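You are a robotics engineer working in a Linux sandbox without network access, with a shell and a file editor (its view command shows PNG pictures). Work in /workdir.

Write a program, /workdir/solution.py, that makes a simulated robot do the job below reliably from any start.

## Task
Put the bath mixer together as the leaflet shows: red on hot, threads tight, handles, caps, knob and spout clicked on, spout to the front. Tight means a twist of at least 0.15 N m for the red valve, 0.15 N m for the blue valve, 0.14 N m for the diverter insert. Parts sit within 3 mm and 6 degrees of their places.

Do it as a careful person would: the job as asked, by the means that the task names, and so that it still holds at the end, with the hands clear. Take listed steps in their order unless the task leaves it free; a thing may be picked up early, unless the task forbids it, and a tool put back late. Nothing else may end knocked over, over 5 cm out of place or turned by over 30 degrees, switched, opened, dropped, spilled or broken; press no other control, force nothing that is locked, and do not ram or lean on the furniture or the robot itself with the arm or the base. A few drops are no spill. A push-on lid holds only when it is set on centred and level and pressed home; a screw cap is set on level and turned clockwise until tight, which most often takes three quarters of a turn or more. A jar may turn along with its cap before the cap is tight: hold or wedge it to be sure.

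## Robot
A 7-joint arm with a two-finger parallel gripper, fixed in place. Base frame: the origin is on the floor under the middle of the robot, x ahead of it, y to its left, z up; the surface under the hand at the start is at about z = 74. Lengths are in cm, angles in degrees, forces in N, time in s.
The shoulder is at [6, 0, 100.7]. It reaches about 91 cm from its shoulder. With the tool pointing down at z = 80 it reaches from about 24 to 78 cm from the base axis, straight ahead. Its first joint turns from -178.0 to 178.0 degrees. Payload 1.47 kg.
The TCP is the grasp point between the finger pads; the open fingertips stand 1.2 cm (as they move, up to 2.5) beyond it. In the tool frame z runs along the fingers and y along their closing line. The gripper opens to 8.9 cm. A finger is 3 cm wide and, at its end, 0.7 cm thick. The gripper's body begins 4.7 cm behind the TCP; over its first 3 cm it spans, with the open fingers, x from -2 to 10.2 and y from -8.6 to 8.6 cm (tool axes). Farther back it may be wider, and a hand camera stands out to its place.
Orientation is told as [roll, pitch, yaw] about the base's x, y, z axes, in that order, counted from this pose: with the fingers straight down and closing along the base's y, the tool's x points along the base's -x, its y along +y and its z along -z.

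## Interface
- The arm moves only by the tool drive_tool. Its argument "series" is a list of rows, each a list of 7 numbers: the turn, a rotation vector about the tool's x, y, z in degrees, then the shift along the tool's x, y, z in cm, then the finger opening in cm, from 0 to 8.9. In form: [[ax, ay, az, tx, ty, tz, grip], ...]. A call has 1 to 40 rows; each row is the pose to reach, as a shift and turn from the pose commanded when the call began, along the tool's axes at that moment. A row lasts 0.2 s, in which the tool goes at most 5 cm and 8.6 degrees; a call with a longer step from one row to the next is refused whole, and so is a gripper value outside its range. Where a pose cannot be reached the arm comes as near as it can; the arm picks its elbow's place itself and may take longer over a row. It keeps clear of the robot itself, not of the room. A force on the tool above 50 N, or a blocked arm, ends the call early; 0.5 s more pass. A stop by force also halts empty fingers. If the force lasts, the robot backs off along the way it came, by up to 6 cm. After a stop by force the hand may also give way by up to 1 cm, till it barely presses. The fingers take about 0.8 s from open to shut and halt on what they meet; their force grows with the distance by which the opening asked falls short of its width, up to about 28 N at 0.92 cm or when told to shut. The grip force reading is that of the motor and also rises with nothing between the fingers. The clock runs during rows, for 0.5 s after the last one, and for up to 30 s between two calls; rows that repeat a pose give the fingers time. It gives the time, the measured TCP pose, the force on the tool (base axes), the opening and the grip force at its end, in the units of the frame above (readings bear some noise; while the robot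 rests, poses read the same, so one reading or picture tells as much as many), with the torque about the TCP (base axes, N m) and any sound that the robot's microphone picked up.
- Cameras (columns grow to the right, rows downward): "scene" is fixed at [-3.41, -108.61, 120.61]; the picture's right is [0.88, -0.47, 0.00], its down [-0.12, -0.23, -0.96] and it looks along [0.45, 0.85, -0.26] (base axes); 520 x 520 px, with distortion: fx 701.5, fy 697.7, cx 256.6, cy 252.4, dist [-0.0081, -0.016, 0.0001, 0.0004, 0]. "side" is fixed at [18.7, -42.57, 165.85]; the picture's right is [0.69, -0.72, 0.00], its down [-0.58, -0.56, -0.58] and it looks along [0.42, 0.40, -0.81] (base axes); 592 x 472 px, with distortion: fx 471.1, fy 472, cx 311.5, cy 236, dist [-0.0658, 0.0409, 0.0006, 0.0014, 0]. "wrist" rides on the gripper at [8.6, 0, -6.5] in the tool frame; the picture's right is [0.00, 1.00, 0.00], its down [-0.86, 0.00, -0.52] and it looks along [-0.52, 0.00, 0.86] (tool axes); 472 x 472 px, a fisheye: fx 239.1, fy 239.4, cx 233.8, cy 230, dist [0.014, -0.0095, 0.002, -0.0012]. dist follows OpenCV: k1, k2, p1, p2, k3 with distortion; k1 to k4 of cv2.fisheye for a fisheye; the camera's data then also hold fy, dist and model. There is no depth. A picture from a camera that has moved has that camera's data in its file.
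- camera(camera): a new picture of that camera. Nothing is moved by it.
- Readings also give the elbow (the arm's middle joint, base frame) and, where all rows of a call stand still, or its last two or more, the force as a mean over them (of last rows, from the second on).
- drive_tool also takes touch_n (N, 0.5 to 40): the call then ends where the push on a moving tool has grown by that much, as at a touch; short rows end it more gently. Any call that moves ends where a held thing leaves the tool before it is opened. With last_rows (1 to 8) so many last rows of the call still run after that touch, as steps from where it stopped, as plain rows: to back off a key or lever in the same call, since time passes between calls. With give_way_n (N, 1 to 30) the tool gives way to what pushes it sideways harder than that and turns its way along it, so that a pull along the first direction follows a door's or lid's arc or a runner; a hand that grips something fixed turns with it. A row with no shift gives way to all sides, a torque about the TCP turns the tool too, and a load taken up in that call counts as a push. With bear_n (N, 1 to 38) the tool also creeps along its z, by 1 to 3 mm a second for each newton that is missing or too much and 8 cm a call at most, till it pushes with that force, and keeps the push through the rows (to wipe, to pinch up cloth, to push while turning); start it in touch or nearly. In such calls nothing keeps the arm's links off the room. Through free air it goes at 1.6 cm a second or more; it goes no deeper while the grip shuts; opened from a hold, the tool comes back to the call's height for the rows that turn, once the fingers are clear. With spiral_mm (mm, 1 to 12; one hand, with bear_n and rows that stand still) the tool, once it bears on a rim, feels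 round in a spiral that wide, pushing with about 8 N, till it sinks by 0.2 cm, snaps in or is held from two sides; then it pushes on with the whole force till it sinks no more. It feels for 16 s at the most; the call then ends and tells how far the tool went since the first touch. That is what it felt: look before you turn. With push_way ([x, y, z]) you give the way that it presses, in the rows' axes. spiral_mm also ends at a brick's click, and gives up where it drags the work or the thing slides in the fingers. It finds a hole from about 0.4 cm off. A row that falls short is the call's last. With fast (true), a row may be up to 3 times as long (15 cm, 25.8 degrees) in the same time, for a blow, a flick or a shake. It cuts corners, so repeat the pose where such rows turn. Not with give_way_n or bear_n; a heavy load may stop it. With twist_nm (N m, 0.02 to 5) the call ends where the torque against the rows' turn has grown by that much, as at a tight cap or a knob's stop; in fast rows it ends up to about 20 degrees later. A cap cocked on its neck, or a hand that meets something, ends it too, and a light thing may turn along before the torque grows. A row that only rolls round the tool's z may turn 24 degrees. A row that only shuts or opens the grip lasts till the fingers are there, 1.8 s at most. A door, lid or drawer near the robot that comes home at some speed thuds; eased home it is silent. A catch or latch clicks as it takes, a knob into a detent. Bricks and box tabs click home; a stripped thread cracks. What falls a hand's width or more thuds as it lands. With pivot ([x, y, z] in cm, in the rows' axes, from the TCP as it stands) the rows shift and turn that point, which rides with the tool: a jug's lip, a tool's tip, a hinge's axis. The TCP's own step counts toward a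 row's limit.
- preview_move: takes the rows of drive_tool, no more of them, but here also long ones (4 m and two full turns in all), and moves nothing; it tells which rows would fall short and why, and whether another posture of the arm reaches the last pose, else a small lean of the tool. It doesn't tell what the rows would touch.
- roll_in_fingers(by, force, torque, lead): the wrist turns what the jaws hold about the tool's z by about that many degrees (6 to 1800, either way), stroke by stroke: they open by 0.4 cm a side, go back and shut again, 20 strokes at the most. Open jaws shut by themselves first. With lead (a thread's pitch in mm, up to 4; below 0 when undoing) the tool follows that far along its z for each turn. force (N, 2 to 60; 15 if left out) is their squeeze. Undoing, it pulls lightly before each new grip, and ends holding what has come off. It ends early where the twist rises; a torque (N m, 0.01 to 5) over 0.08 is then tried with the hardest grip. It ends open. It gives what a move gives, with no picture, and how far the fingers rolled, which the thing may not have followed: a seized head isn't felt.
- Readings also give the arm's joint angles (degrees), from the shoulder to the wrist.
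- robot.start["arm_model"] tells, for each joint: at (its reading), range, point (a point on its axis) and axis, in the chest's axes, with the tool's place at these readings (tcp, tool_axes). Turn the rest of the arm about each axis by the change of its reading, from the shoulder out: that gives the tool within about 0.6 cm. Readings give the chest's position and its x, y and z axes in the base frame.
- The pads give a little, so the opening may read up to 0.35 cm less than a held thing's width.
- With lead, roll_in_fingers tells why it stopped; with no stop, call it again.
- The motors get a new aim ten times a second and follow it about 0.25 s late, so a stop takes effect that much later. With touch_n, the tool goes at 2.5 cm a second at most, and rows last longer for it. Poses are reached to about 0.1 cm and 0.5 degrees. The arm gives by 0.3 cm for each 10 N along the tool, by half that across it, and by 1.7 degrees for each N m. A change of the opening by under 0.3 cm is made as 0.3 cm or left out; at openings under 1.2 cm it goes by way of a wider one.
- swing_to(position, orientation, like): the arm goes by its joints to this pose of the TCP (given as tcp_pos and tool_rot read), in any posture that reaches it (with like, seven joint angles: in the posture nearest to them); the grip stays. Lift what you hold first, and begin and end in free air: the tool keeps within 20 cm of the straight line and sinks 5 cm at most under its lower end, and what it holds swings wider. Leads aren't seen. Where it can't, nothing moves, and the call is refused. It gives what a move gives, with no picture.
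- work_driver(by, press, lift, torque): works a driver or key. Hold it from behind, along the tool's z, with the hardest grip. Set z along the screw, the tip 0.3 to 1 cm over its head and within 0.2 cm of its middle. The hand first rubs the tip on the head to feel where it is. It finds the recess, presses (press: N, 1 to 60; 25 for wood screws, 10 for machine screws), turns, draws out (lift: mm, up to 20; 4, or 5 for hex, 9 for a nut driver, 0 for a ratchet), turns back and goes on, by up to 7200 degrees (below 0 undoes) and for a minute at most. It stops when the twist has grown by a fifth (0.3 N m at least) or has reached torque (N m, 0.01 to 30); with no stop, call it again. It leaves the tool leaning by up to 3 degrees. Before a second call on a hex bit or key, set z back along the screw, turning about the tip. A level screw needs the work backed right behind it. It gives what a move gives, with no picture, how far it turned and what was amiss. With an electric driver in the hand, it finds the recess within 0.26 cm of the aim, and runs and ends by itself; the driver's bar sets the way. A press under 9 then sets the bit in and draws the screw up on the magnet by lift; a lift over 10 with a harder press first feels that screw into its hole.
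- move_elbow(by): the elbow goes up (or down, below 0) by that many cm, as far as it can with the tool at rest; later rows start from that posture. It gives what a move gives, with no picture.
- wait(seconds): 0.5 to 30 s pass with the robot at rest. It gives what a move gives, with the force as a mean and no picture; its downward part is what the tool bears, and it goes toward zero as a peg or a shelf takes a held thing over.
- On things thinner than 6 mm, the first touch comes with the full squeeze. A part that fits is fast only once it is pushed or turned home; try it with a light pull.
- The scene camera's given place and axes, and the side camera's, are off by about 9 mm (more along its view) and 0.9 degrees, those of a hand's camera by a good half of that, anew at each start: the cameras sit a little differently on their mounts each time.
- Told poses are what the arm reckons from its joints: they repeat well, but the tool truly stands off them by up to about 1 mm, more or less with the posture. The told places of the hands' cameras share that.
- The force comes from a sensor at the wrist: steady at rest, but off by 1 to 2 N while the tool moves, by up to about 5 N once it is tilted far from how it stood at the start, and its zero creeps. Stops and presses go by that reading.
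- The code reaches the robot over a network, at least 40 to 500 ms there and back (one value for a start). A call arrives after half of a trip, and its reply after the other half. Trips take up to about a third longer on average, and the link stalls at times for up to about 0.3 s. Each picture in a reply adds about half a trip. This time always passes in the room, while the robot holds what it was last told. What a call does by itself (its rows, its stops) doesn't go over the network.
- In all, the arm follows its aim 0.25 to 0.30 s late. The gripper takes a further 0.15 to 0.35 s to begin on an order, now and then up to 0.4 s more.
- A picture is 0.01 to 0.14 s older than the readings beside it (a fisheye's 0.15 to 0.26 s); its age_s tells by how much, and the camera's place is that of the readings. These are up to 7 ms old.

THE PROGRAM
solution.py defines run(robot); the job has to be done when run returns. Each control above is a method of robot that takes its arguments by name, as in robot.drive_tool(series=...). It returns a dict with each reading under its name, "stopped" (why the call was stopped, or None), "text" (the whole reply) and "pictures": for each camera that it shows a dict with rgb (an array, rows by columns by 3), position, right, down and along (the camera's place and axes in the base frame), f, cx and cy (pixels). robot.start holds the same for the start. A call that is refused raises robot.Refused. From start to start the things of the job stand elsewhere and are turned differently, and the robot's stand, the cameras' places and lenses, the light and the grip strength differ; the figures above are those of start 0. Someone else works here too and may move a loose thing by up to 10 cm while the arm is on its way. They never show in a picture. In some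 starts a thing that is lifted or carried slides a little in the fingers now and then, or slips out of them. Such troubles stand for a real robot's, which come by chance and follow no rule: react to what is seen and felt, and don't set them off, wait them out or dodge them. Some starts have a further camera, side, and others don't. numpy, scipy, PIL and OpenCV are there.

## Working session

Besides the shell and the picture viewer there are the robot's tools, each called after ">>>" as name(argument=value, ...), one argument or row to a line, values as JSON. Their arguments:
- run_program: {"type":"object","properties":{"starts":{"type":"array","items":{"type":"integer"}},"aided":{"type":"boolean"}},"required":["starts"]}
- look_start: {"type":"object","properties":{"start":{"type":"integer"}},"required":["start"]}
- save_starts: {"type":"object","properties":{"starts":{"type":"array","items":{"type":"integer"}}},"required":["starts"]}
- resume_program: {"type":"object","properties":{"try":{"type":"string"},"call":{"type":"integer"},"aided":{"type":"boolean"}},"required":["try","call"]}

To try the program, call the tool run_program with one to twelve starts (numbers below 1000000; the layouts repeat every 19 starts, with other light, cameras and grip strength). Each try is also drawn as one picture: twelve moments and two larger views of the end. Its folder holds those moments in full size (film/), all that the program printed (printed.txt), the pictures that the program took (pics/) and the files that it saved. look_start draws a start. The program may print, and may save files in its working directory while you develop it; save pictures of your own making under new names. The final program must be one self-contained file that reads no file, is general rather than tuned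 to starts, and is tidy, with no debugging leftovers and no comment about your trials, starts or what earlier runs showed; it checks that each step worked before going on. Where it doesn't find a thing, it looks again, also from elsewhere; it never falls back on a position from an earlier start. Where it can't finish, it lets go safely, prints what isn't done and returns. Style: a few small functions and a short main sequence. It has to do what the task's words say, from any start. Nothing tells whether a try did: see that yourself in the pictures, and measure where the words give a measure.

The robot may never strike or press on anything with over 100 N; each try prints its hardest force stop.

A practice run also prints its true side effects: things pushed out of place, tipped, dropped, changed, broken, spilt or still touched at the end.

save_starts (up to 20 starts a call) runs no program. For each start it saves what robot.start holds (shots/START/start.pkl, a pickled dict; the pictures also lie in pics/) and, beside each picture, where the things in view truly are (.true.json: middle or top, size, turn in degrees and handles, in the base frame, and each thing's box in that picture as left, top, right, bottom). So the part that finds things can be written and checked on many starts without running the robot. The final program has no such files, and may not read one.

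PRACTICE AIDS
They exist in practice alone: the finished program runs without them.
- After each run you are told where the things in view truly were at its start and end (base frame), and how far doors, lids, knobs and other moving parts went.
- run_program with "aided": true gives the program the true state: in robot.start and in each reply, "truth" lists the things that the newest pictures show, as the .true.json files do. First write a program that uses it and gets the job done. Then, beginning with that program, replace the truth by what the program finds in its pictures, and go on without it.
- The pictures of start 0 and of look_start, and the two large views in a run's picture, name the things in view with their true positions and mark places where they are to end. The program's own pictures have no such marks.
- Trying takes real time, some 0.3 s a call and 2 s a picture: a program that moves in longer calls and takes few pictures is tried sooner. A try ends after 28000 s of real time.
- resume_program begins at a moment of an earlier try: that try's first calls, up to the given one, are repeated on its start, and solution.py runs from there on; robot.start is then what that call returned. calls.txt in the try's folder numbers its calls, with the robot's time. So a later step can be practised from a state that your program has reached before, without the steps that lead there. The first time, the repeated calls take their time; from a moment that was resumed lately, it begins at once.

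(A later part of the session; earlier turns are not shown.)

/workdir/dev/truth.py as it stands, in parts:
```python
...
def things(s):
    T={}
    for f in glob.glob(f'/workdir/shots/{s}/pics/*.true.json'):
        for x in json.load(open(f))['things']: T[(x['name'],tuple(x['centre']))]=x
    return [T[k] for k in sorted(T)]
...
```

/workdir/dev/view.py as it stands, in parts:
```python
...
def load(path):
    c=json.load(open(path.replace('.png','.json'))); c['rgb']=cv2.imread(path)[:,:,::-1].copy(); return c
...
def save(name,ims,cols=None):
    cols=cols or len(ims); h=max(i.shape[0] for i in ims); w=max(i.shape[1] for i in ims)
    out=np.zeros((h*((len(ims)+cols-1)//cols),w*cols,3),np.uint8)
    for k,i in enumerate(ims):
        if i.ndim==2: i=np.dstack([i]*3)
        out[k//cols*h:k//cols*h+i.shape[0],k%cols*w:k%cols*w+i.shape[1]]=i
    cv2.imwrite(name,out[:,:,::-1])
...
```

```bash
cd /workdir; cat dev/view.py; cat dev/cal0.py; cat dev/meas.py; cat dev/e11.py; cat dev/truth.py
```

```text
import cv2, json, numpy as np
def load(path):
    c=json.load(open(path.replace('.png','.json'))); c['rgb']=cv2.imread(path)[:,:,::-1].copy(); return c
def project(c,P):
    P=np.asarray(P,float); d=P-np.array(c['position']); x=d@np.array(c['right']); y=d@np.array(c['down']); z=d@np.array(c['along'])
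    k=c['dist']
    if c['model']=='fisheye':
        r=np.hypot(x,y)+1e-9; th=np.arctan2(r,z); t2=th*th; td=th*(1+t2*(k[0]+t2*(k[1]+t2*(k[2]+t2*k[3])))); u=x*td/r; v=y*td/r
    else:
        a=x/z;b=y/z;r2=a*a+b*b; s=1+r2*(k[0]+r2*(k[1]+r2*k[4])); u=a*s+2*k[2]*a*b+k[3]*(r2+2*a*a); v=b*s+k[2]*(r2+2*b*b)+2*k[3]*a*b
    return np.stack([u*c['f']+c['cx'], v*c['fy']+c['cy']],-1)
def plane(c,o,eu,ev,w,h,res):
    u,v=np.meshgrid((np.arange(int(w*res))+.5)/res-w/2,(np.arange(int(h*res))+.5)/res-h/2)
    P=np.array(o)+u[...,None]*np.array(eu)+v[...,None]*np.array(ev)
    m=project(c,P).astype(np.float32)
    return cv2.remap(c['rgb'],m[...,0],m[...,1],cv2.INTER_CUBIC)
def look(c,target,size,px=400):
    t=np.array(target,float); d=t-np.array(c['position']); d/=np.linalg.norm(d)
    r=-np.array(c['right']) if c['model']=='fisheye' else np.array(c['right']); r=r-d*(r@d); r/=np.linalg.norm(r); dn=np.cross(d,r)
    return plane(c,t,r,dn,size,size,px/size+1e-9)
def save(name,ims,cols=None):
    cols=cols or len(ims); h=max(i.shape[0] for i in ims); w=max(i.shape[1] for i in ims)
    out=np.zeros((h*((len(ims)+cols-1)//cols),w*cols,3),np.uint8)
    for k,i in enumerate(ims):
        if i.ndim==2: i=np.dstack([i]*3)
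        out[k//cols*h:k//cols*h+i.shape[0],k%cols*w:k%cols*w+i.shape[1]]=i
    cv2.imwrite(name,out[:,:,::-1])
import pickle,glob
def run(n):
    d=glob.glob('/workdir/runs/%03d_*'%n)[0]
    return [pickle.load(open(f,'rb')) for f in sorted(glob.glob(d+'/v*.pkl'))]
def grid(im,w,h,res,o=(0,0),step=1,sx=1,sy=1,col=(0,255,0)):
    im=im.copy(); ov=im.copy()
    for k in np.arange(np.ceil((o[0]-w/2)/step)*step,o[0]+w/2,step):
        x=int(round(((k-o[0])*sx+w/2)*res-.5)); cv2.line(ov,(x,0),(x,im.shape[0]),col,1); cv2.putText(im,'%g'%k,(x+2,12),0,.4,(255,255,0),1)
    for k in np.arange(np.ceil((o[1]-h/2)/step)*step,o[1]+h/2,step):
        y=int(round(((k-o[1])*sy+h/2)*res-.5)); cv2.line(ov,(0,y),(im.shape[1],y),col,1); cv2.putText(im,'%g'%k,(2,y-2),0,.4,(255,255,0),1)
    return cv2.addWeighted(im,.7,ov,.3,0)
def top(c,o,w,h,res,g=1):
    im=plane(c,o,[0,-1,0],[-1,0,0],w,h,res)
    return grid(im,w,h,res,(o[1],o[0]),g,-1,-1) if g else im
def side(c,o,az,w,h,res,g=1):
    e=np.array([np.sin(np.radians(az)),-np.cos(np.radians(az)),0])
    im=plane(c,o,e,[0,0,-1],w,h,res)
    return grid(im,w,h,res,(0,o[2]),g,1,-1) if g else im
from view import *
from base import rot_of, rv
from scipy.optimize import least_squares
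def rays(c,uv):
    uv=np.asarray(uv,float); x=(uv[...,0]-c['cx'])/c['f']; y=(uv[...,1]-c['cy'])/c['fy']; td=np.hypot(x,y)+1e-12; th=td.copy(); k=c['dist']
    for _ in range(6):
        t2=th*th; th=td/(1+t2*(k[0]+t2*(k[1]+t2*(k[2]+t2*k[3]))))
    return np.stack([x/td*np.sin(th),y/td*np.sin(th),np.cos(th)],-1)
def axes(c): return np.array([c['right'],c['down'],c['along']]).T
def fixed(c,x):
    A=axes(c); d=dict(c); d['position']=c['position']+A@x[:3]; B=A@rv(x[3:6]); d['right'],d['down'],d['along']=B.T; return d
def calib(cs,verbose=True,pairs=None):
    sift=cv2.SIFT_create(contrastThreshold=0.012)
    F=[]
    for c in cs:
        g=cv2.cvtColor(c['rgb'],cv2.COLOR_RGB2GRAY); m=np.zeros(g.shape,np.uint8); cv2.circle(m,(234,230),225,255,-1); m[385:]=0
        k,d=sift.detectAndCompute(g,m); F.append((np.array([p.pt for p in k])-0.25,d))
    M=[]
    for i in range(len(cs)):
      for j in range(i):
        if np.linalg.norm(cs[i]['position']-cs[j]['position'])<2: continue
        ms=[a for a,b in cv2.BFMatcher().knnMatch(F[i][1],F[j][1],k=2) if a.distance<0.7*b.distance]
        if len(ms)<8: continue
        M.append((i,j,rays(cs[i],F[i][0][[m.queryIdx for m in ms]]),rays(cs[j],F[j][0][[m.trainIdx for m in ms]])))
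    def res(x):
        out=[]; C=[fixed(c,x) for c in cs]
        for i,j,a,b in M:
            A=a@axes(C[i]).T; B=b@axes(C[j]).T; t=C[j]['position']-C[i]['position']; t=t/np.linalg.norm(t)
            na=np.cross(t,A); nb=np.cross(t,B)
            out.append((na*B).sum(1)/np.sqrt((na**2).sum(1)+(nb**2).sum(1))*239)
        return np.concatenate(out)
    x=np.zeros(6)
    for fs in (3,1,.3): x=least_squares(res,x,loss='cauchy',f_scale=fs).x
    r=res(x)
    if verbose: print(len(r),(abs(r)<1).mean(),np.median(abs(r)),x.round(3))
    return x
if __name__=='__main__':
    cs=run(6)
    c=cs[0]; R=rot_of(c['rpy']); print(R.T@(c['position']-c['tcp']), R.T@axes(c))
    calib(cs[:7]); calib(cs[:11]); calib(cs[11:]); calib(cs)
from cal0 import *
from scipy.ndimage import map_coordinates
from scipy.optimize import minimize
def samp(c,P):
    m=project(c,P); im=c['rgb'].astype(np.float32)
    return np.stack([map_coordinates(im[...,k],[m[...,1],m[...,0]],order=1) for k in range(3)],-1)
A=np.linspace(0,2*np.pi,72,endpoint=False); U=np.stack([np.cos(A),np.sin(A),0*A],-1)
def circ(cs,x0,free=(0,1,2,3),eps=(0.2,0.1,0.05)):
    x0=np.array(x0,float); free=list(free)
    def f(y,e):
        x=x0.copy(); x[free]=y
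        return -sum(np.sqrt(np.linalg.norm(samp(c,x[:3]+U*(x[3]+e))-samp(c,x[:3]+U*(x[3]-e)),axis=1)+5).mean() for c in cs)/len(cs)
    y=x0[free]
    for e in eps:
        r=minimize(f,y,args=(e,),method='Nelder-Mead',options=dict(initial_simplex=np.vstack([y,y+np.eye(len(y))*e]),xatol=2e-3,fatol=1e-3)); y=r.x
    x0[free]=y; return x0.round(2),round(-r.fun,1)
if __name__=='__main__':
    cs=[fixed(c,np.array([0.305,0.29,0.88,-0.5,0.24,0.29])) for c in run(6)]
    v=[cs[i] for i in (0,1,2,3,4,5,6,8)]
    for x in ([67,6.7,82.6,1.28],[67,6.7,82.6,0.9],[67,6.7,82.6,2.1],[67,-8.3,82.6,1.28],[67,-8.3,82.6,0.9],[67,-8.3,82.6,2.1],[71.6,-.9,82.6,1.5],[71.6,-.9,82.6,.7],[67,-.85,82.6,1.0],[67,-.85,82.6,1.3],[67,-.85,81.4,1.8],[62.2,10,76,.35],[71.8,10,76,.35],[62.2,-11.6,76,.35],[71.8,-11.6,76,.35]):
        print(x,circ(v,x,eps=(.15,.08)))
    v=[cs[i] for i in (0,1,2,3,4,5,6,8,19,20,22)]
    for x in ([60,21,76.4,.9],[65.7,21.1,76.4,.9],[71,21.4,76.4,.7]): print(x,circ([cs[i] for i in (0,1,2,4,5,6,8,21)],x,eps=(.3,.15,.08)))
    for x in ([42.9,.9,76.2,.95],[42.9,.9,76.2,1.4],[42.9,.9,75.5,2.05]): print(x,circ(cs[11:13],x,eps=(.1,.05)))
    for x in ([49.4,-25.8,76.6,.75],[49.4,-25.8,76.6,1.35]): print(x,circ(cs[15:17],x,eps=(.1,.05)))
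    for x in ([57.2,-5.1,75.3,1.15],): print(x,circ(cs[17:19],x,eps=(.1,.05)))
    for x in ([76,-11.8,75,1.45],[76,-11.8,75,1.9]): print(x,circ([cs[1],cs[8],cs[27]],x,eps=(.1,.05)))
    def az(c,t): d=np.array(t)-c['position']; return np.degrees(np.arctan2(d[1],d[0]))
    def sd(i,t,w=7,h=5): return side(cs[i],t,az(cs[i],t),w,h,85)
    def lying(i,t,yaw):
        e=np.array([np.cos(np.radians(yaw)),np.sin(np.radians(yaw)),0]); return grid(plane(cs[i],t,e,np.cross([0,0,-1],e),7,5,85),7,5,85,step=.5)
    save('/tmp/a.png',[sd(25,[49.4,-25.8,75.5]),sd(26,[63.8,29,75.5]),sd(10,[57.2,-5.1,75.5]),lying(13,[39.8,12.6,75.2],-16),lying(19,[56.2,8.8,75.2],14),sd(12,[42.9,.9,75.5])],3)
def run(robot):
    a = Arm(robot)
    views=[(46,-28,10,25),(67,-33,-15,25),(72,-11,20,30),(48,0,-25,15),(72,11,-20,30),(66,33,15,25),(46,28,-10,25)]
    if a.p[1]>0: views=views[::-1]
    for x,y,yw,t in views:
        p=np.array([x,y,97.]); a.swing(p,tool(outward(p)+yw,t)); a.pic()
    for yw in (100,0,-100):
        a.swing([62,3,94],tool(yw,0)); a.pic()
import pickle, json, glob, os, numpy as np
def things(s):
    T={}
    for f in glob.glob(f'/workdir/shots/{s}/pics/*.true.json'):
        for x in json.load(open(f))['things']: T[(x['name'],tuple(x['centre']))]=x
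    return [T[k] for k in sorted(T)]
if __name__=='__main__':
  for s in sorted(map(int,os.listdir('/workdir/shots')),key=lambda s:(s%19,s)):
    if s%19 not in (0,3,4,9,12,7) and s<19: continue
    d=pickle.load(open(f'/workdir/shots/{s}/start.pkl','rb'))
    print(s,s%19,d['tcp_pos'],len(d['pictures']),d['pictures']['wrist']['f'],d['pictures']['wrist']['rgb'].shape[:2],[(x['centre'],x['yaw'],x['tilt']) for x in things(s) if x['name'] in('swan spout','diverter insert','red valve')])
```

View /workdir/start0/pics/000_side.png

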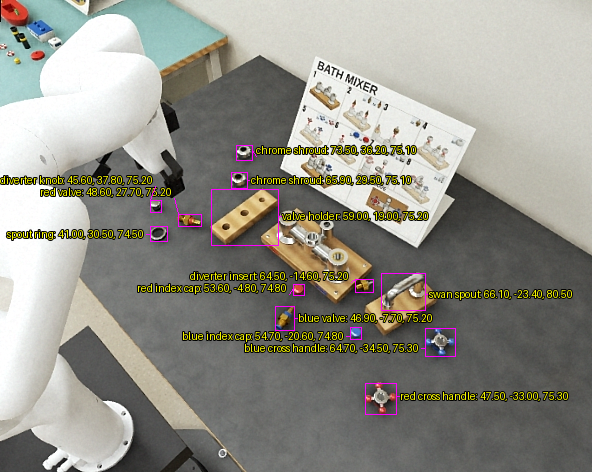

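```bash
cd /workdir; cat dev/e9.py; echo ------; cat dev/e10.py; echo -----; cat dev/e8.py; ls runs/015_start3 runs/014_start3 runs/013_start3; python3 -c "
import sys; sys.path.insert(0,'dev')
from truth import *
for x in things(3): print(x)
"
```

```text
def run(robot):
    a = Arm(robot); a.grip=3.6
    port=np.array([66.98,-8.47,82.75])
    off=pick(a,[42.87,.88,74],74.4,4.1,0)
    R=tool(-50); a.swing(port+UP*7-R@off,R); a.pic()
    a.move(port+UP*2.5-R@off,R,touch_n=3); brief(a); a.move(port-UP*.5-R@off,R,touch_n=3,step=.3); brief(a,'shroud'); print(a.p+R@off); a.pic()
    profile(a,3,.15); a.jaws(5.7); a.true('chrome shroud')
    off=pick(a,[49.4,-25.75,74],74.9,4.6,-74+45)
    R=tool(-45); a.swing(port+UP*7-R@off,R); a.pic()
    a.move(port+UP*1-R@off,R,touch_n=3,step=.3); brief(a,'handle'); print(a.p+R@off); a.pic(); a.true('red cross handle')
    profile(a,14,.15); a.jaws(6.2); a.true('red cross handle')
    off=pick(a,[57.15,-5.1,74],74.75,2.3,-100)
    R=tool(-45); a.swing(port+UP*9-R@off,R); a.pic()
    a.move(port+UP*3-R@off,R,touch_n=3,step=.3); brief(a,'cap'); print(a.p+R@off); a.pic(); a.true('red index cap')
    profile(a,10,.15); a.jaws(4); a.true('red index cap'); a.move(a.p+UP*3); a.pic()
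------
def run(robot):
    a = Arm(robot); a.grip=0
    press(a); a.jaws(6.2); a.true('red cross handle'); a.move([a.p[0],a.p[1],98]); a.jaws(4)
    c=np.array([76,16.5,75.25]); yaw=65; ax=heading(yaw)
    R=tool(yaw,15); p=lay(c,ax,-1.3,0,R)
    a.swing(p+UP*15,R); a.move(p+UP*3,R); a.pic(); a.move(p,R,touch_n=3); brief(a); a.jaws(0); brief(a); a.pic(); a.move(p+UP*17,R)
    c2=np.array([48,-8,75.25]); yaw=180; ax=heading(yaw)
    R=tool(160,15); ax=heading(160); p=lay(c2,ax,-1.3,0,R)
    a.swing(p+UP*15,R); a.move(p+UP*.5,R); a.move(p-UP*.3,R,touch_n=2); brief(a); a.jaws(4); a.move(p+UP*10,R); a.true('diverter insert')
    R=tool(-20,45); p=lay(c2,ax,2.9-2.05,45,R)
    a.swing(p+UP*10,R); a.move(p-R[:,2]*2,R); a.pic(); a.move(p,R,touch_n=3); a.jaws(0); brief(a); a.pic()
    bottom=a.R.T@(c2-ax*2.05-a.p); a.move(p+UP*18,R); a.pic()
    port=np.array([71.57,-.98,82.75]); R=tool(150,-45)
    a.swing(port+UP*8-R@bottom,R); a.move(port+UP*.7-R@bottom,R,touch_n=3); brief(a); a.pic(); a.true('diverter insert')
    a.move(port-UP*1-R@bottom,R,step=.2,touch_n=3); brief(a); print(a.p+a.R@bottom); a.jaws(4); a.true('diverter insert')
    a.move(a.p-a.R[:,2]*4+UP*6); a.swing(port+UP*12,tool(135)); a.move(port+UP*(.85+2.5),touch_n=3); brief(a); a.pic()
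    for k in range(4):
        a.note(robot.roll_in_fingers(by=540,force=20,torque=0.3,lead=2)); a.say(); a.true('diverter insert')
        if a.last['stopped']: break
    a.jaws(4); a.move(a.p+UP*10)
-----
def run(robot):
    a = Arm(robot); a.grip=3.6
    a.move(R=tool(146+30-180)); a.say()
    a.jaws(0); a.say()
    for k in range(14):
        a.drive([[0,0,1.5,0,0,0,0]]*3); a.say()
    a.true('blue valve')
    for k in range(8):
        a.drive([[0,0,4,0,0,0,0]]*3); a.say()
    a.jaws(3.6); a.true('blue valve')
runs/013_start3:
calls.txt
film
film.png
pics
printed.txt
solution.py
v000.pkl
v001.pkl
v002.pkl
v003.pkl
v004.pkl
v005.pkl
v006.pkl
v007.pkl
v008.pkl
v009.pkl

runs/014_start3:
calls.txt
film
film.png
printed.txt
solution.py

runs/015_start3:
calls.txt
film
film.png
pics
printed.txt
solution.py
v000.pkl
v001.pkl
v002.pkl
v003.pkl
v004.pkl
v005.pkl
v006.pkl
{'name': 'blue cross handle', 'centre': [69.1, -29.5, 75.3], 'size': [5.9, 5.9, 2.6], 'yaw': -69.0, 'tilt': 0, 'foot_top_z': [74.0, 76.6], 'box': [409, 404, 452, 437]}
{'name': 'blue index cap', 'centre': [58.4, -15.5, 74.8], 'size': [2.3, 2.3, 1.6], 'yaw': 84.0, 'tilt': 0, 'foot_top_z': [74.0, 75.6], 'box': [295, 368, 313, 384]}
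{'name': 'blue valve', 'centre': [39.8, 12.6, 75.2], 'size': [2.4, 2.8, 5.8], 'yaw': -166.0, 'tilt': 90, 'foot_top_z': [74.0, 76.4], 'box': [116, 290, 153, 307]}
{'name': 'chrome shroud', 'centre': [40.3, 34.6, 75.1], 'size': [4.1, 4.1, 2.2], 'yaw': -114.0, 'tilt': 0, 'foot_top_z': [74.0, 76.2], 'box': [111, 237, 133, 255]}
{'name': 'chrome shroud', 'centre': [42.9, 0.9, 75.1], 'size': [4.1, 4.1, 2.2], 'yaw': 144.0, 'tilt': 0, 'foot_top_z': [74.0, 76.2], 'box': [153, 321, 181, 346]}
{'name': 'diverter insert', 'centre': [76.0, 16.5, 75.2], 'size': [2.5, 2.5, 4.1], 'yaw': -115.0, 'tilt': 90, 'foot_top_z': [74.0, 76.5], 'box': [322, 249, 335, 264]}
{'name': 'diverter knob', 'centre': [63.8, 29.0, 75.2], 'size': [2.4, 2.4, 2.4], 'yaw': -79.0, 'tilt': 0, 'foot_top_z': [74.0, 76.4], 'box': [240, 232, 252, 246]}
{'name': 'leaflet', 'centre': [89.8, 5.3, 87.3], 'size': [42.0, 19.3, 26.5], 'yaw': -91.0, 'tilt': 0, 'foot_top_z': [74.0, 100.5], 'box': [329, 100, 527, 351]}
{'name': 'red cross handle', 'centre': [49.4, -25.8, 75.3], 'size': [5.9, 5.9, 2.6], 'yaw': -74.0, 'tilt': 0, 'foot_top_z': [74.0, 76.6], 'box': [242, 419, 287, 454]}
{'name': 'red index cap', 'centre': [57.2, -5.1, 74.8], 'size': [2.3, 2.3, 1.6], 'yaw': -70.0, 'tilt': 0, 'foot_top_z': [74.0, 75.6], 'box': [262, 331, 278, 345]}
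{'name': 'red valve', 'centre': [56.2, 8.8, 75.2], 'size': [2.4, 2.8, 5.8], 'yaw': -136.0, 'tilt': 90, 'foot_top_z': [74.0, 76.4], 'box': [220, 285, 252, 302]}
{'name': 'spout holder', 'centre': [69.3, -20.1, 76.9], 'size': [6.8, 14.4, 5.8], 'yaw': -92.0, 'tilt': 0, 'foot_top_z': [74.0, 79.8], 'box': [333, 346, 456, 410]}
{'name': 'spout ring', 'centre': [76.0, -11.8, 74.5], 'size': [3.9, 3.9, 1.0], 'yaw': -92.0, 'tilt': 0, 'foot_top_z': [74.0, 75.0], 'box': [395, 331, 415, 350]}
{'name': 'swan spout', 'centre': [69.1, -20.1, 80.5], 'size': [3.3, 11.3, 11.0], 'yaw': -92.0, 'tilt': 0, 'foot_top_z': [75.0, 86.0], 'box': [354, 308, 433, 370]}
{'name': 'valve holder', 'centre': [65.7, 21.1, 75.2], 'size': [5.6, 17.0, 2.4], 'yaw': -87.0, 'tilt': 0, 'foot_top_z': [74.0, 76.4], 'box': [220, 236, 312, 273]}
```

```bash
cd /workdir/dev; cat > look1.py <<'E'
import sys
from view import *
def rund(d): return [pickle.load(open(f,'rb')) for f in sorted(glob.glob('/workdir/runs/'+d+'/v*.pkl'))]
if __name__=='__main__':
    cs=rund(sys.argv[1])
    save('/tmp/a.png',[c['rgb'][::-1,::-1] for c in cs],4)
E
python3 look1.py 016_start4
```

```text
(no output)
```

View /tmp/a.png

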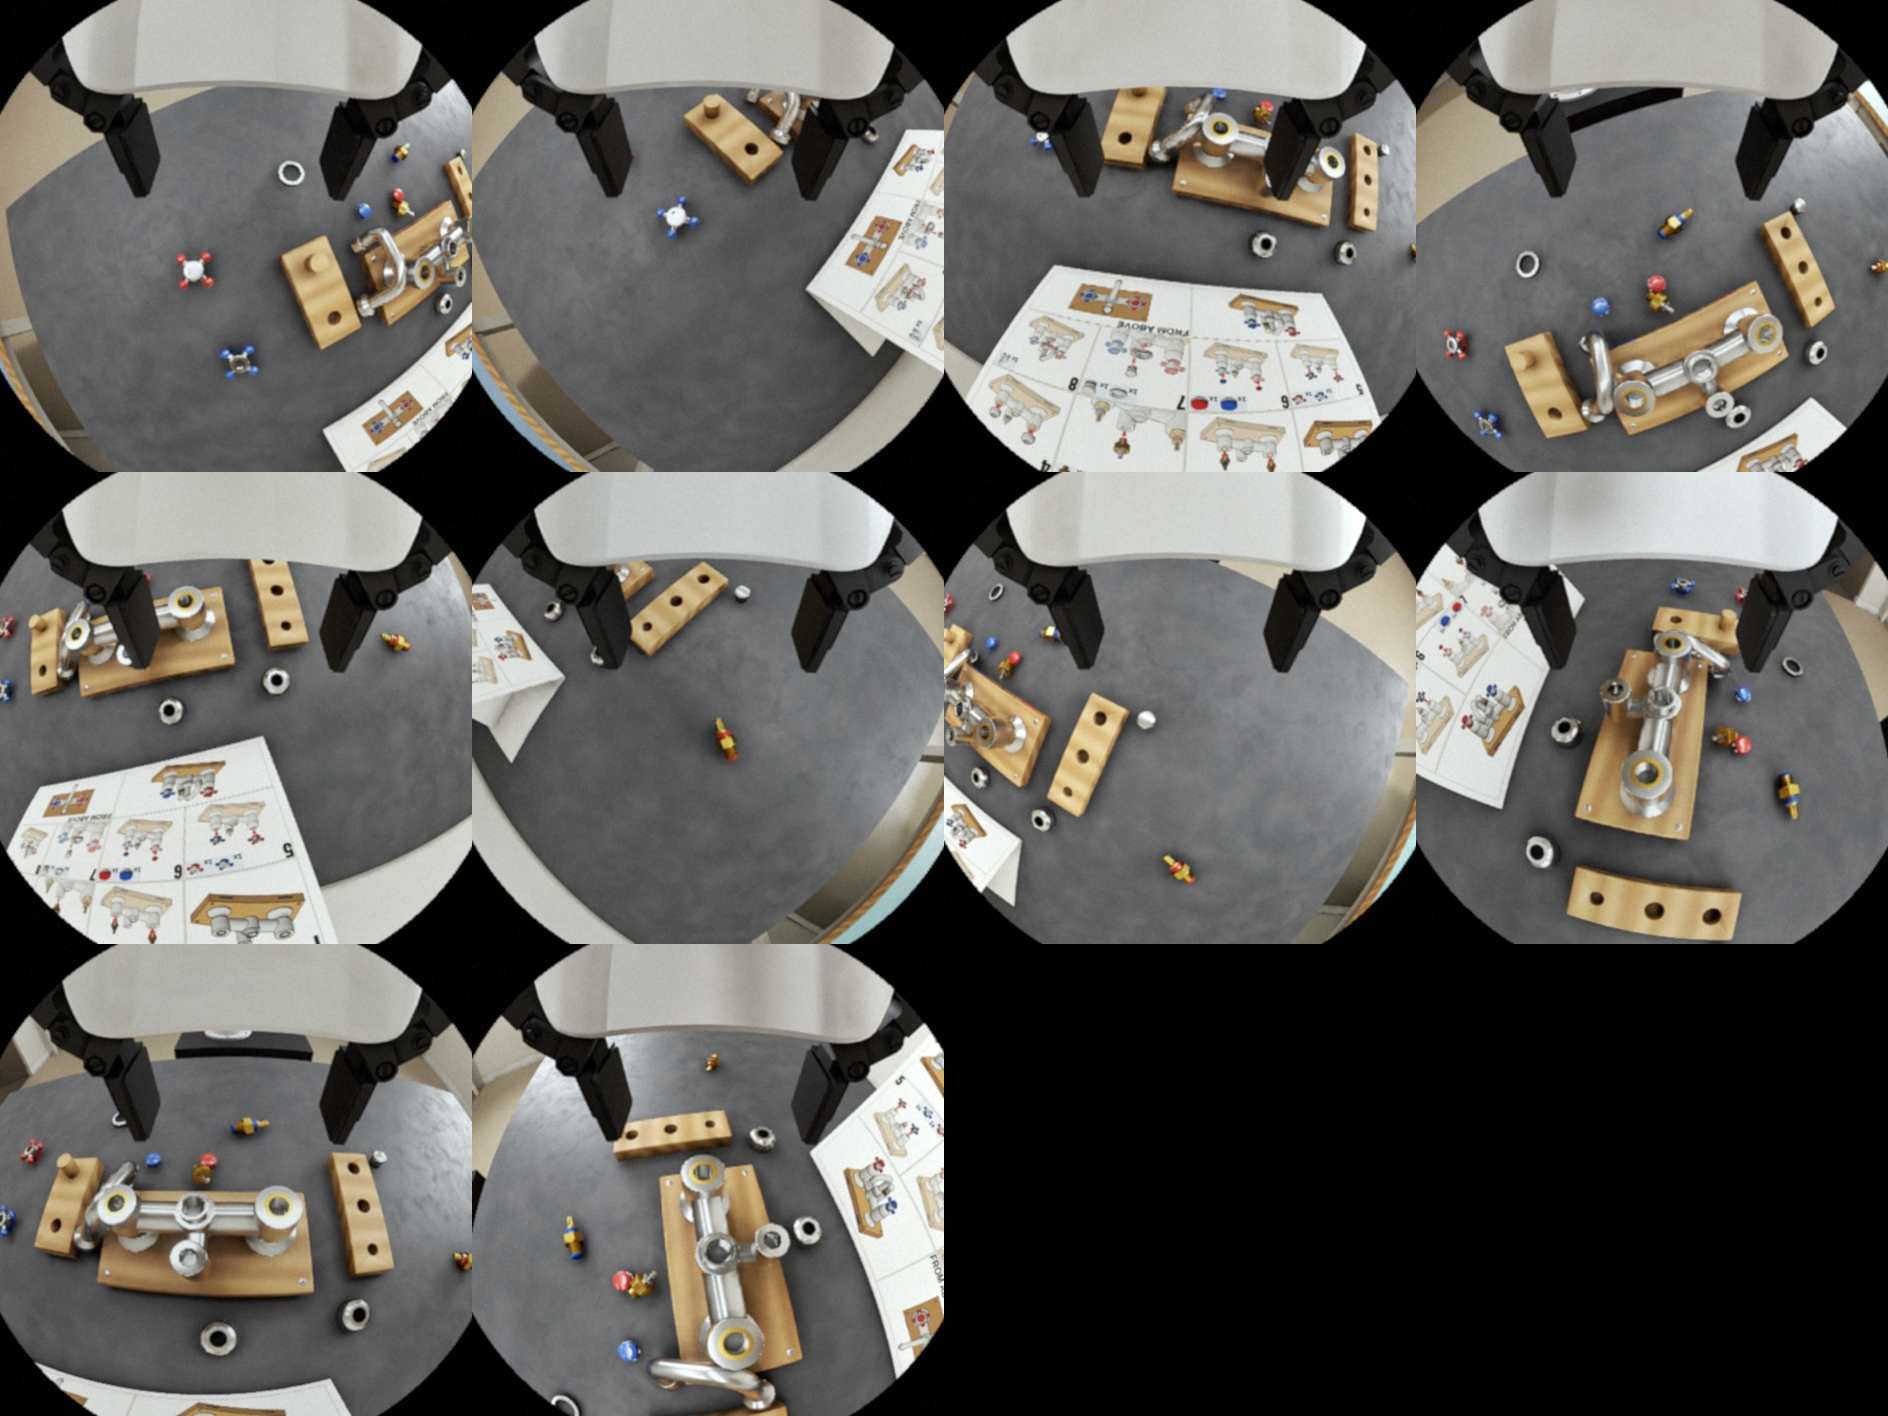

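```bash
cd /workdir/dev; cat > lay.py <<'E'
from truth import *
from view import *
import cv2
ims=[]
for s in range(19):
    T=things(s); res=6; im=np.full((75*res-15*res,104*res,3),40,np.uint8)
    def px(p): return (int((52-p[1])*res),int((95-p[0])*res))
    for x in T:
        c=np.array(x['centre']); a=np.radians(x['yaw']); u=np.array([np.cos(a),np.sin(a),0]); v=np.array([-u[1],u[0],0]); sx,sy,sz=x['size']
        col=(255,60,60) if 'red' in x['name'] else (80,120,255) if 'blue' in x['name'] else (200,150,60) if 'holder' in x['name'] else (255,255,0) if 'insert' in x['name'] else (220,220,220)
        if x['tilt']>50 and 'spout' not in x['name'] or any(k in x['name'] for k in('cap','shroud','knob','ring','handle')):
            cv2.circle(im,px(c),int(max(sx,sz if x['tilt']>50 else 0)/2*res),col,1)
        else: cv2.polylines(im,[np.array([px(c+u*i*sx/2+v*j*sy/2) for i,j in((1,1),(1,-1),(-1,-1),(-1,1))])],True,col,1)
        cv2.putText(im,x['name'].split()[-1][:3],px(c),0,.35,col)
    cv2.putText(im,str(s),(5,25),0,1,(0,255,0),2)
    ims.append(im)
save('/tmp/a.png',ims[:9],3); save('/tmp/b.png',ims[9:],3)
E
python3 lay.py
```

```text
(no output)
```

View /tmp/a.png

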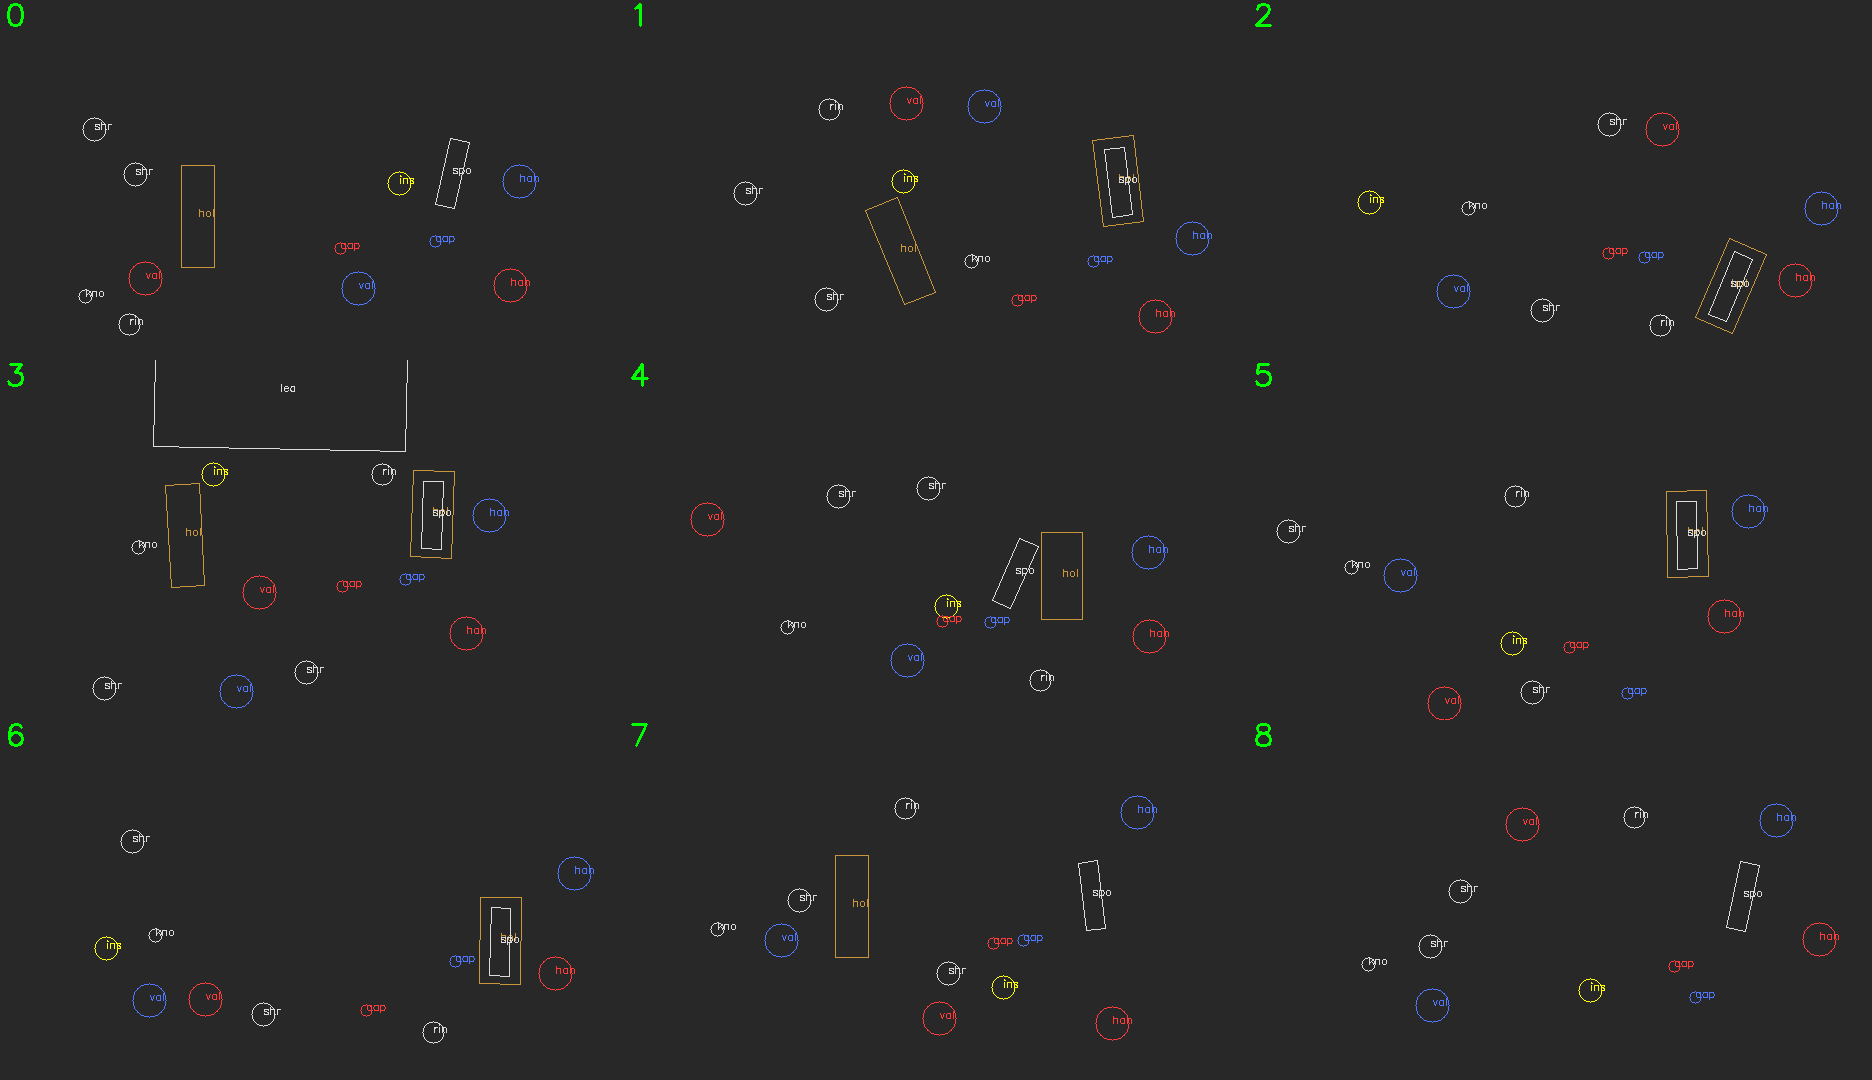

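View /tmp/b.png

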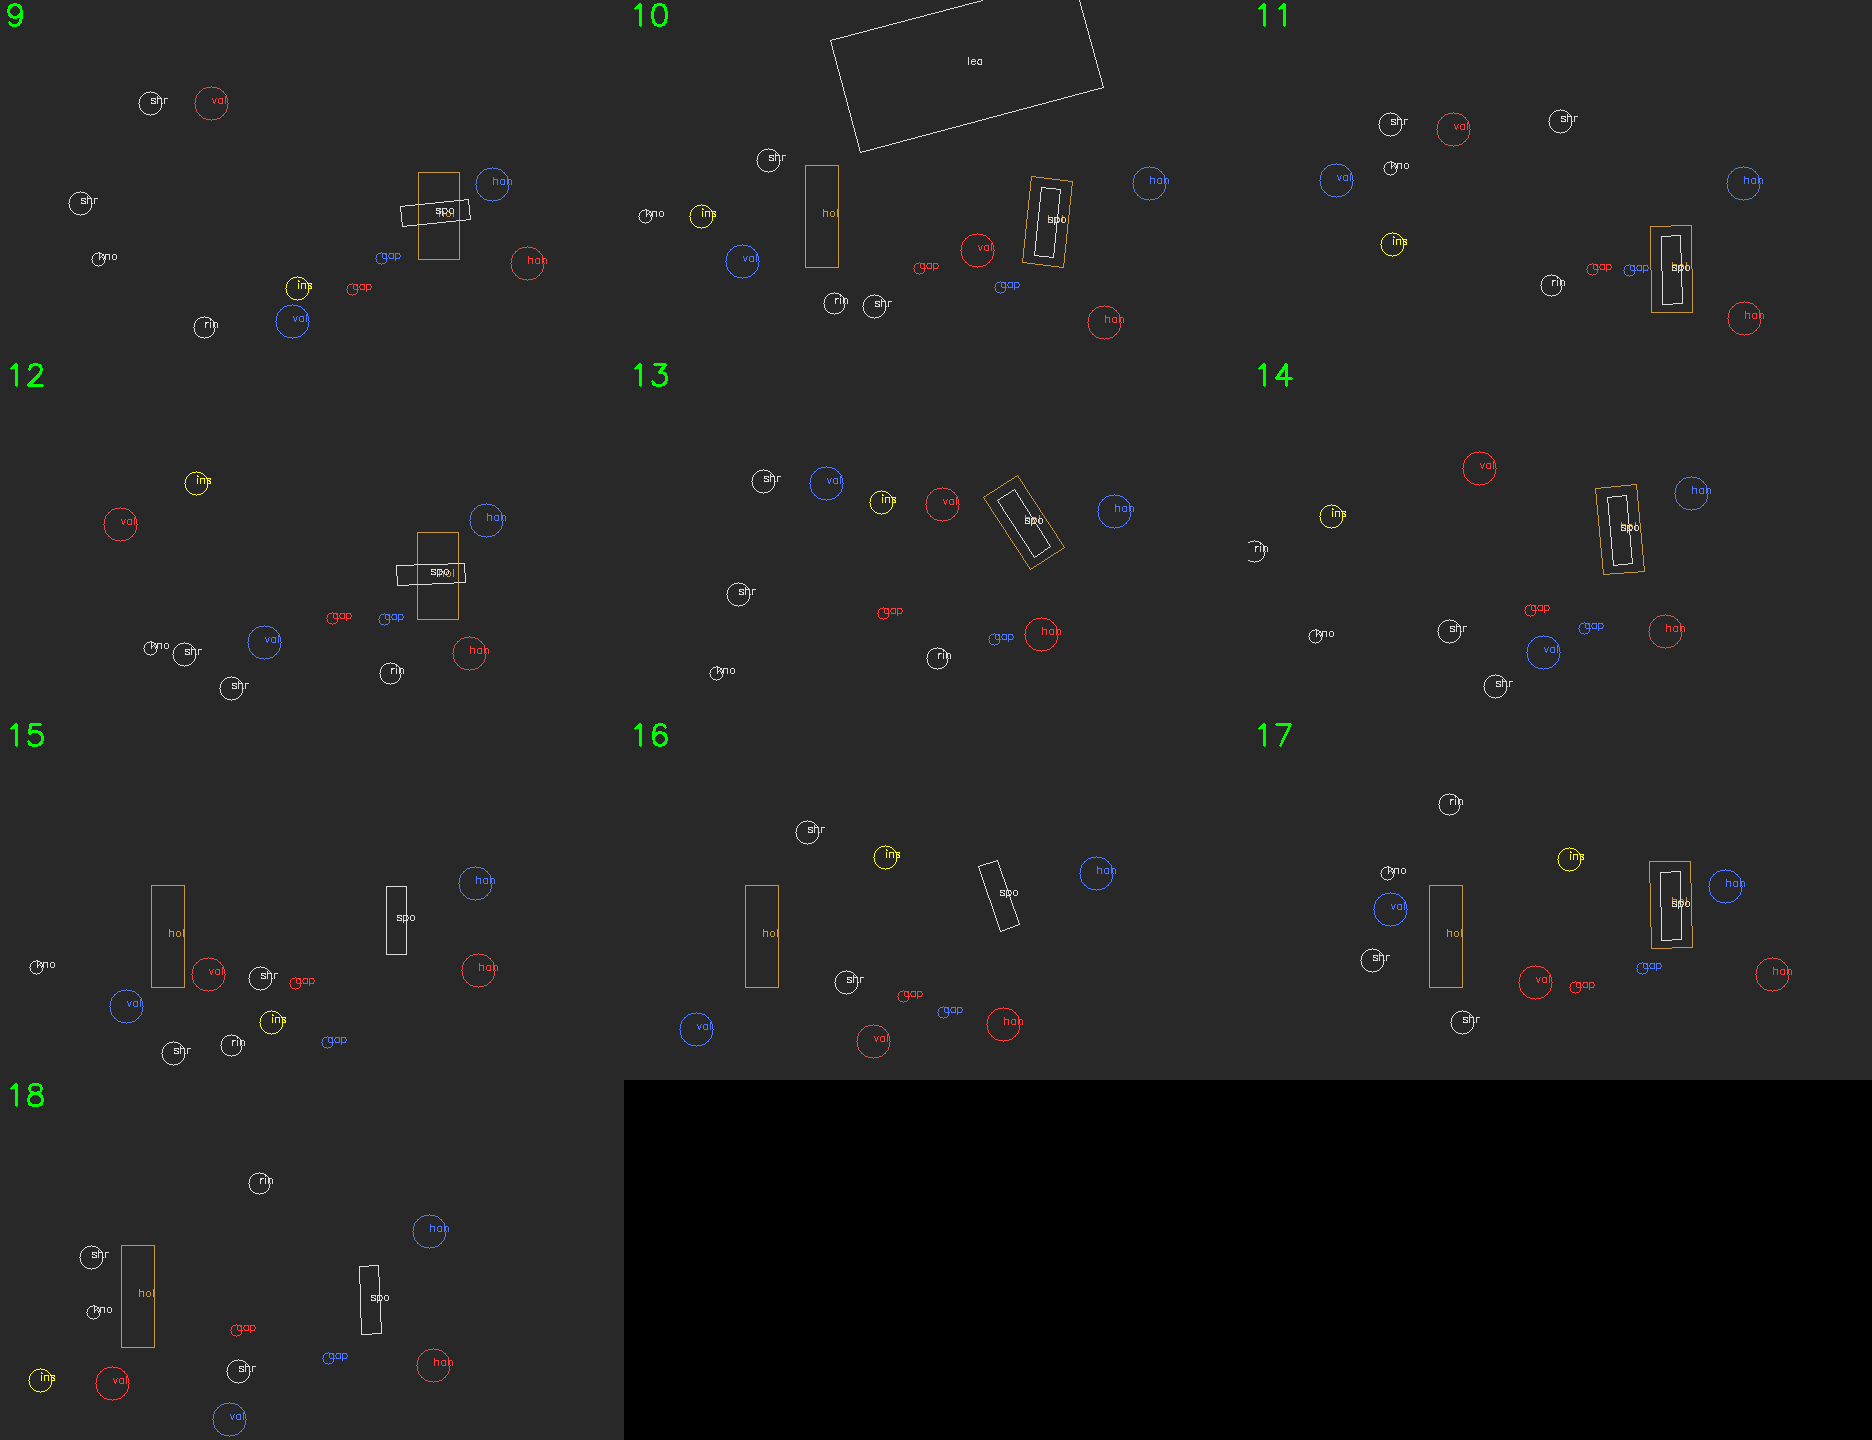

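```bash
cd /workdir/dev; cat > look2.py <<'E'
from look1 import *
ims=[]
for s in (0,1,2,5,6,7,8,9,10,11,12,4):
    cs=rund('016_start%d'%s); ims.append(cs[8]['rgb'][::-1,::-1]); print(s,[tuple(np.median(c['rgb'][120:260,160:310].reshape(-1,3),0).astype(int).tolist()) for c in (cs[0],cs[1],cs[5],cs[6])], cs[0]['f'],cs[0]['cx'],cs[0]['cy'],cs[0]['rgb'].shape)
save('/tmp/a.png',ims,4)
E
python3 look2.py
```

```text
0 [(95, 98, 98), (91, 94, 93), (90, 93, 92), (87, 90, 89)] 239.1 233.8 230.0 (472, 472, 3)
1 [(84, 84, 84), (79, 79, 79), (75, 75, 76), (99, 99, 100)] 239.1 233.8 230.0 (472, 472, 3)
2 [(67, 65, 58), (60, 59, 54), (69, 69, 64), (77, 77, 73)] 239.1 233.8 230.0 (472, 472, 3)
5 [(114, 111, 106), (111, 109, 103), (104, 102, 96), (118, 116, 111)] 239.1 233.8 230.0 (472, 472, 3)
6 [(76, 80, 76), (69, 71, 69), (113, 108, 97), (118, 115, 105)] 239.1 233.8 230.0 (472, 472, 3)
7 [(107, 103, 101), (100, 96, 93), (89, 84, 82), (91, 86, 84)] 239.1 233.8 230.0 (472, 472, 3)
8 [(117, 109, 97), (96, 91, 80), (101, 97, 87), (109, 105, 96)] 239.1 233.8 230.0 (472, 472, 3)
9 [(87, 87, 80), (74, 74, 68), (74, 75, 70), (90, 92, 87)] 239.1 233.8 230.0 (472, 472, 3)
10 [(90, 92, 93), (77, 79, 79), (81, 83, 82), (90, 92, 92)] 239.1 233.8 230.0 (472, 472, 3)
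11 [(102, 110, 113), (91, 98, 101), (100, 107, 110), (113, 122, 125)] 239.1 233.8 230.0 (472, 472, 3)
12 [(115, 113, 107), (114, 112, 106), (99, 97, 91), (120, 118, 112)] 239.1 233.8 230.0 (472, 472, 3)
4 [(97, 96, 96), (90, 91, 91), (89, 90, 90), (115, 116, 117)] 239.1 233.8 230.0 (472, 472, 3)
```

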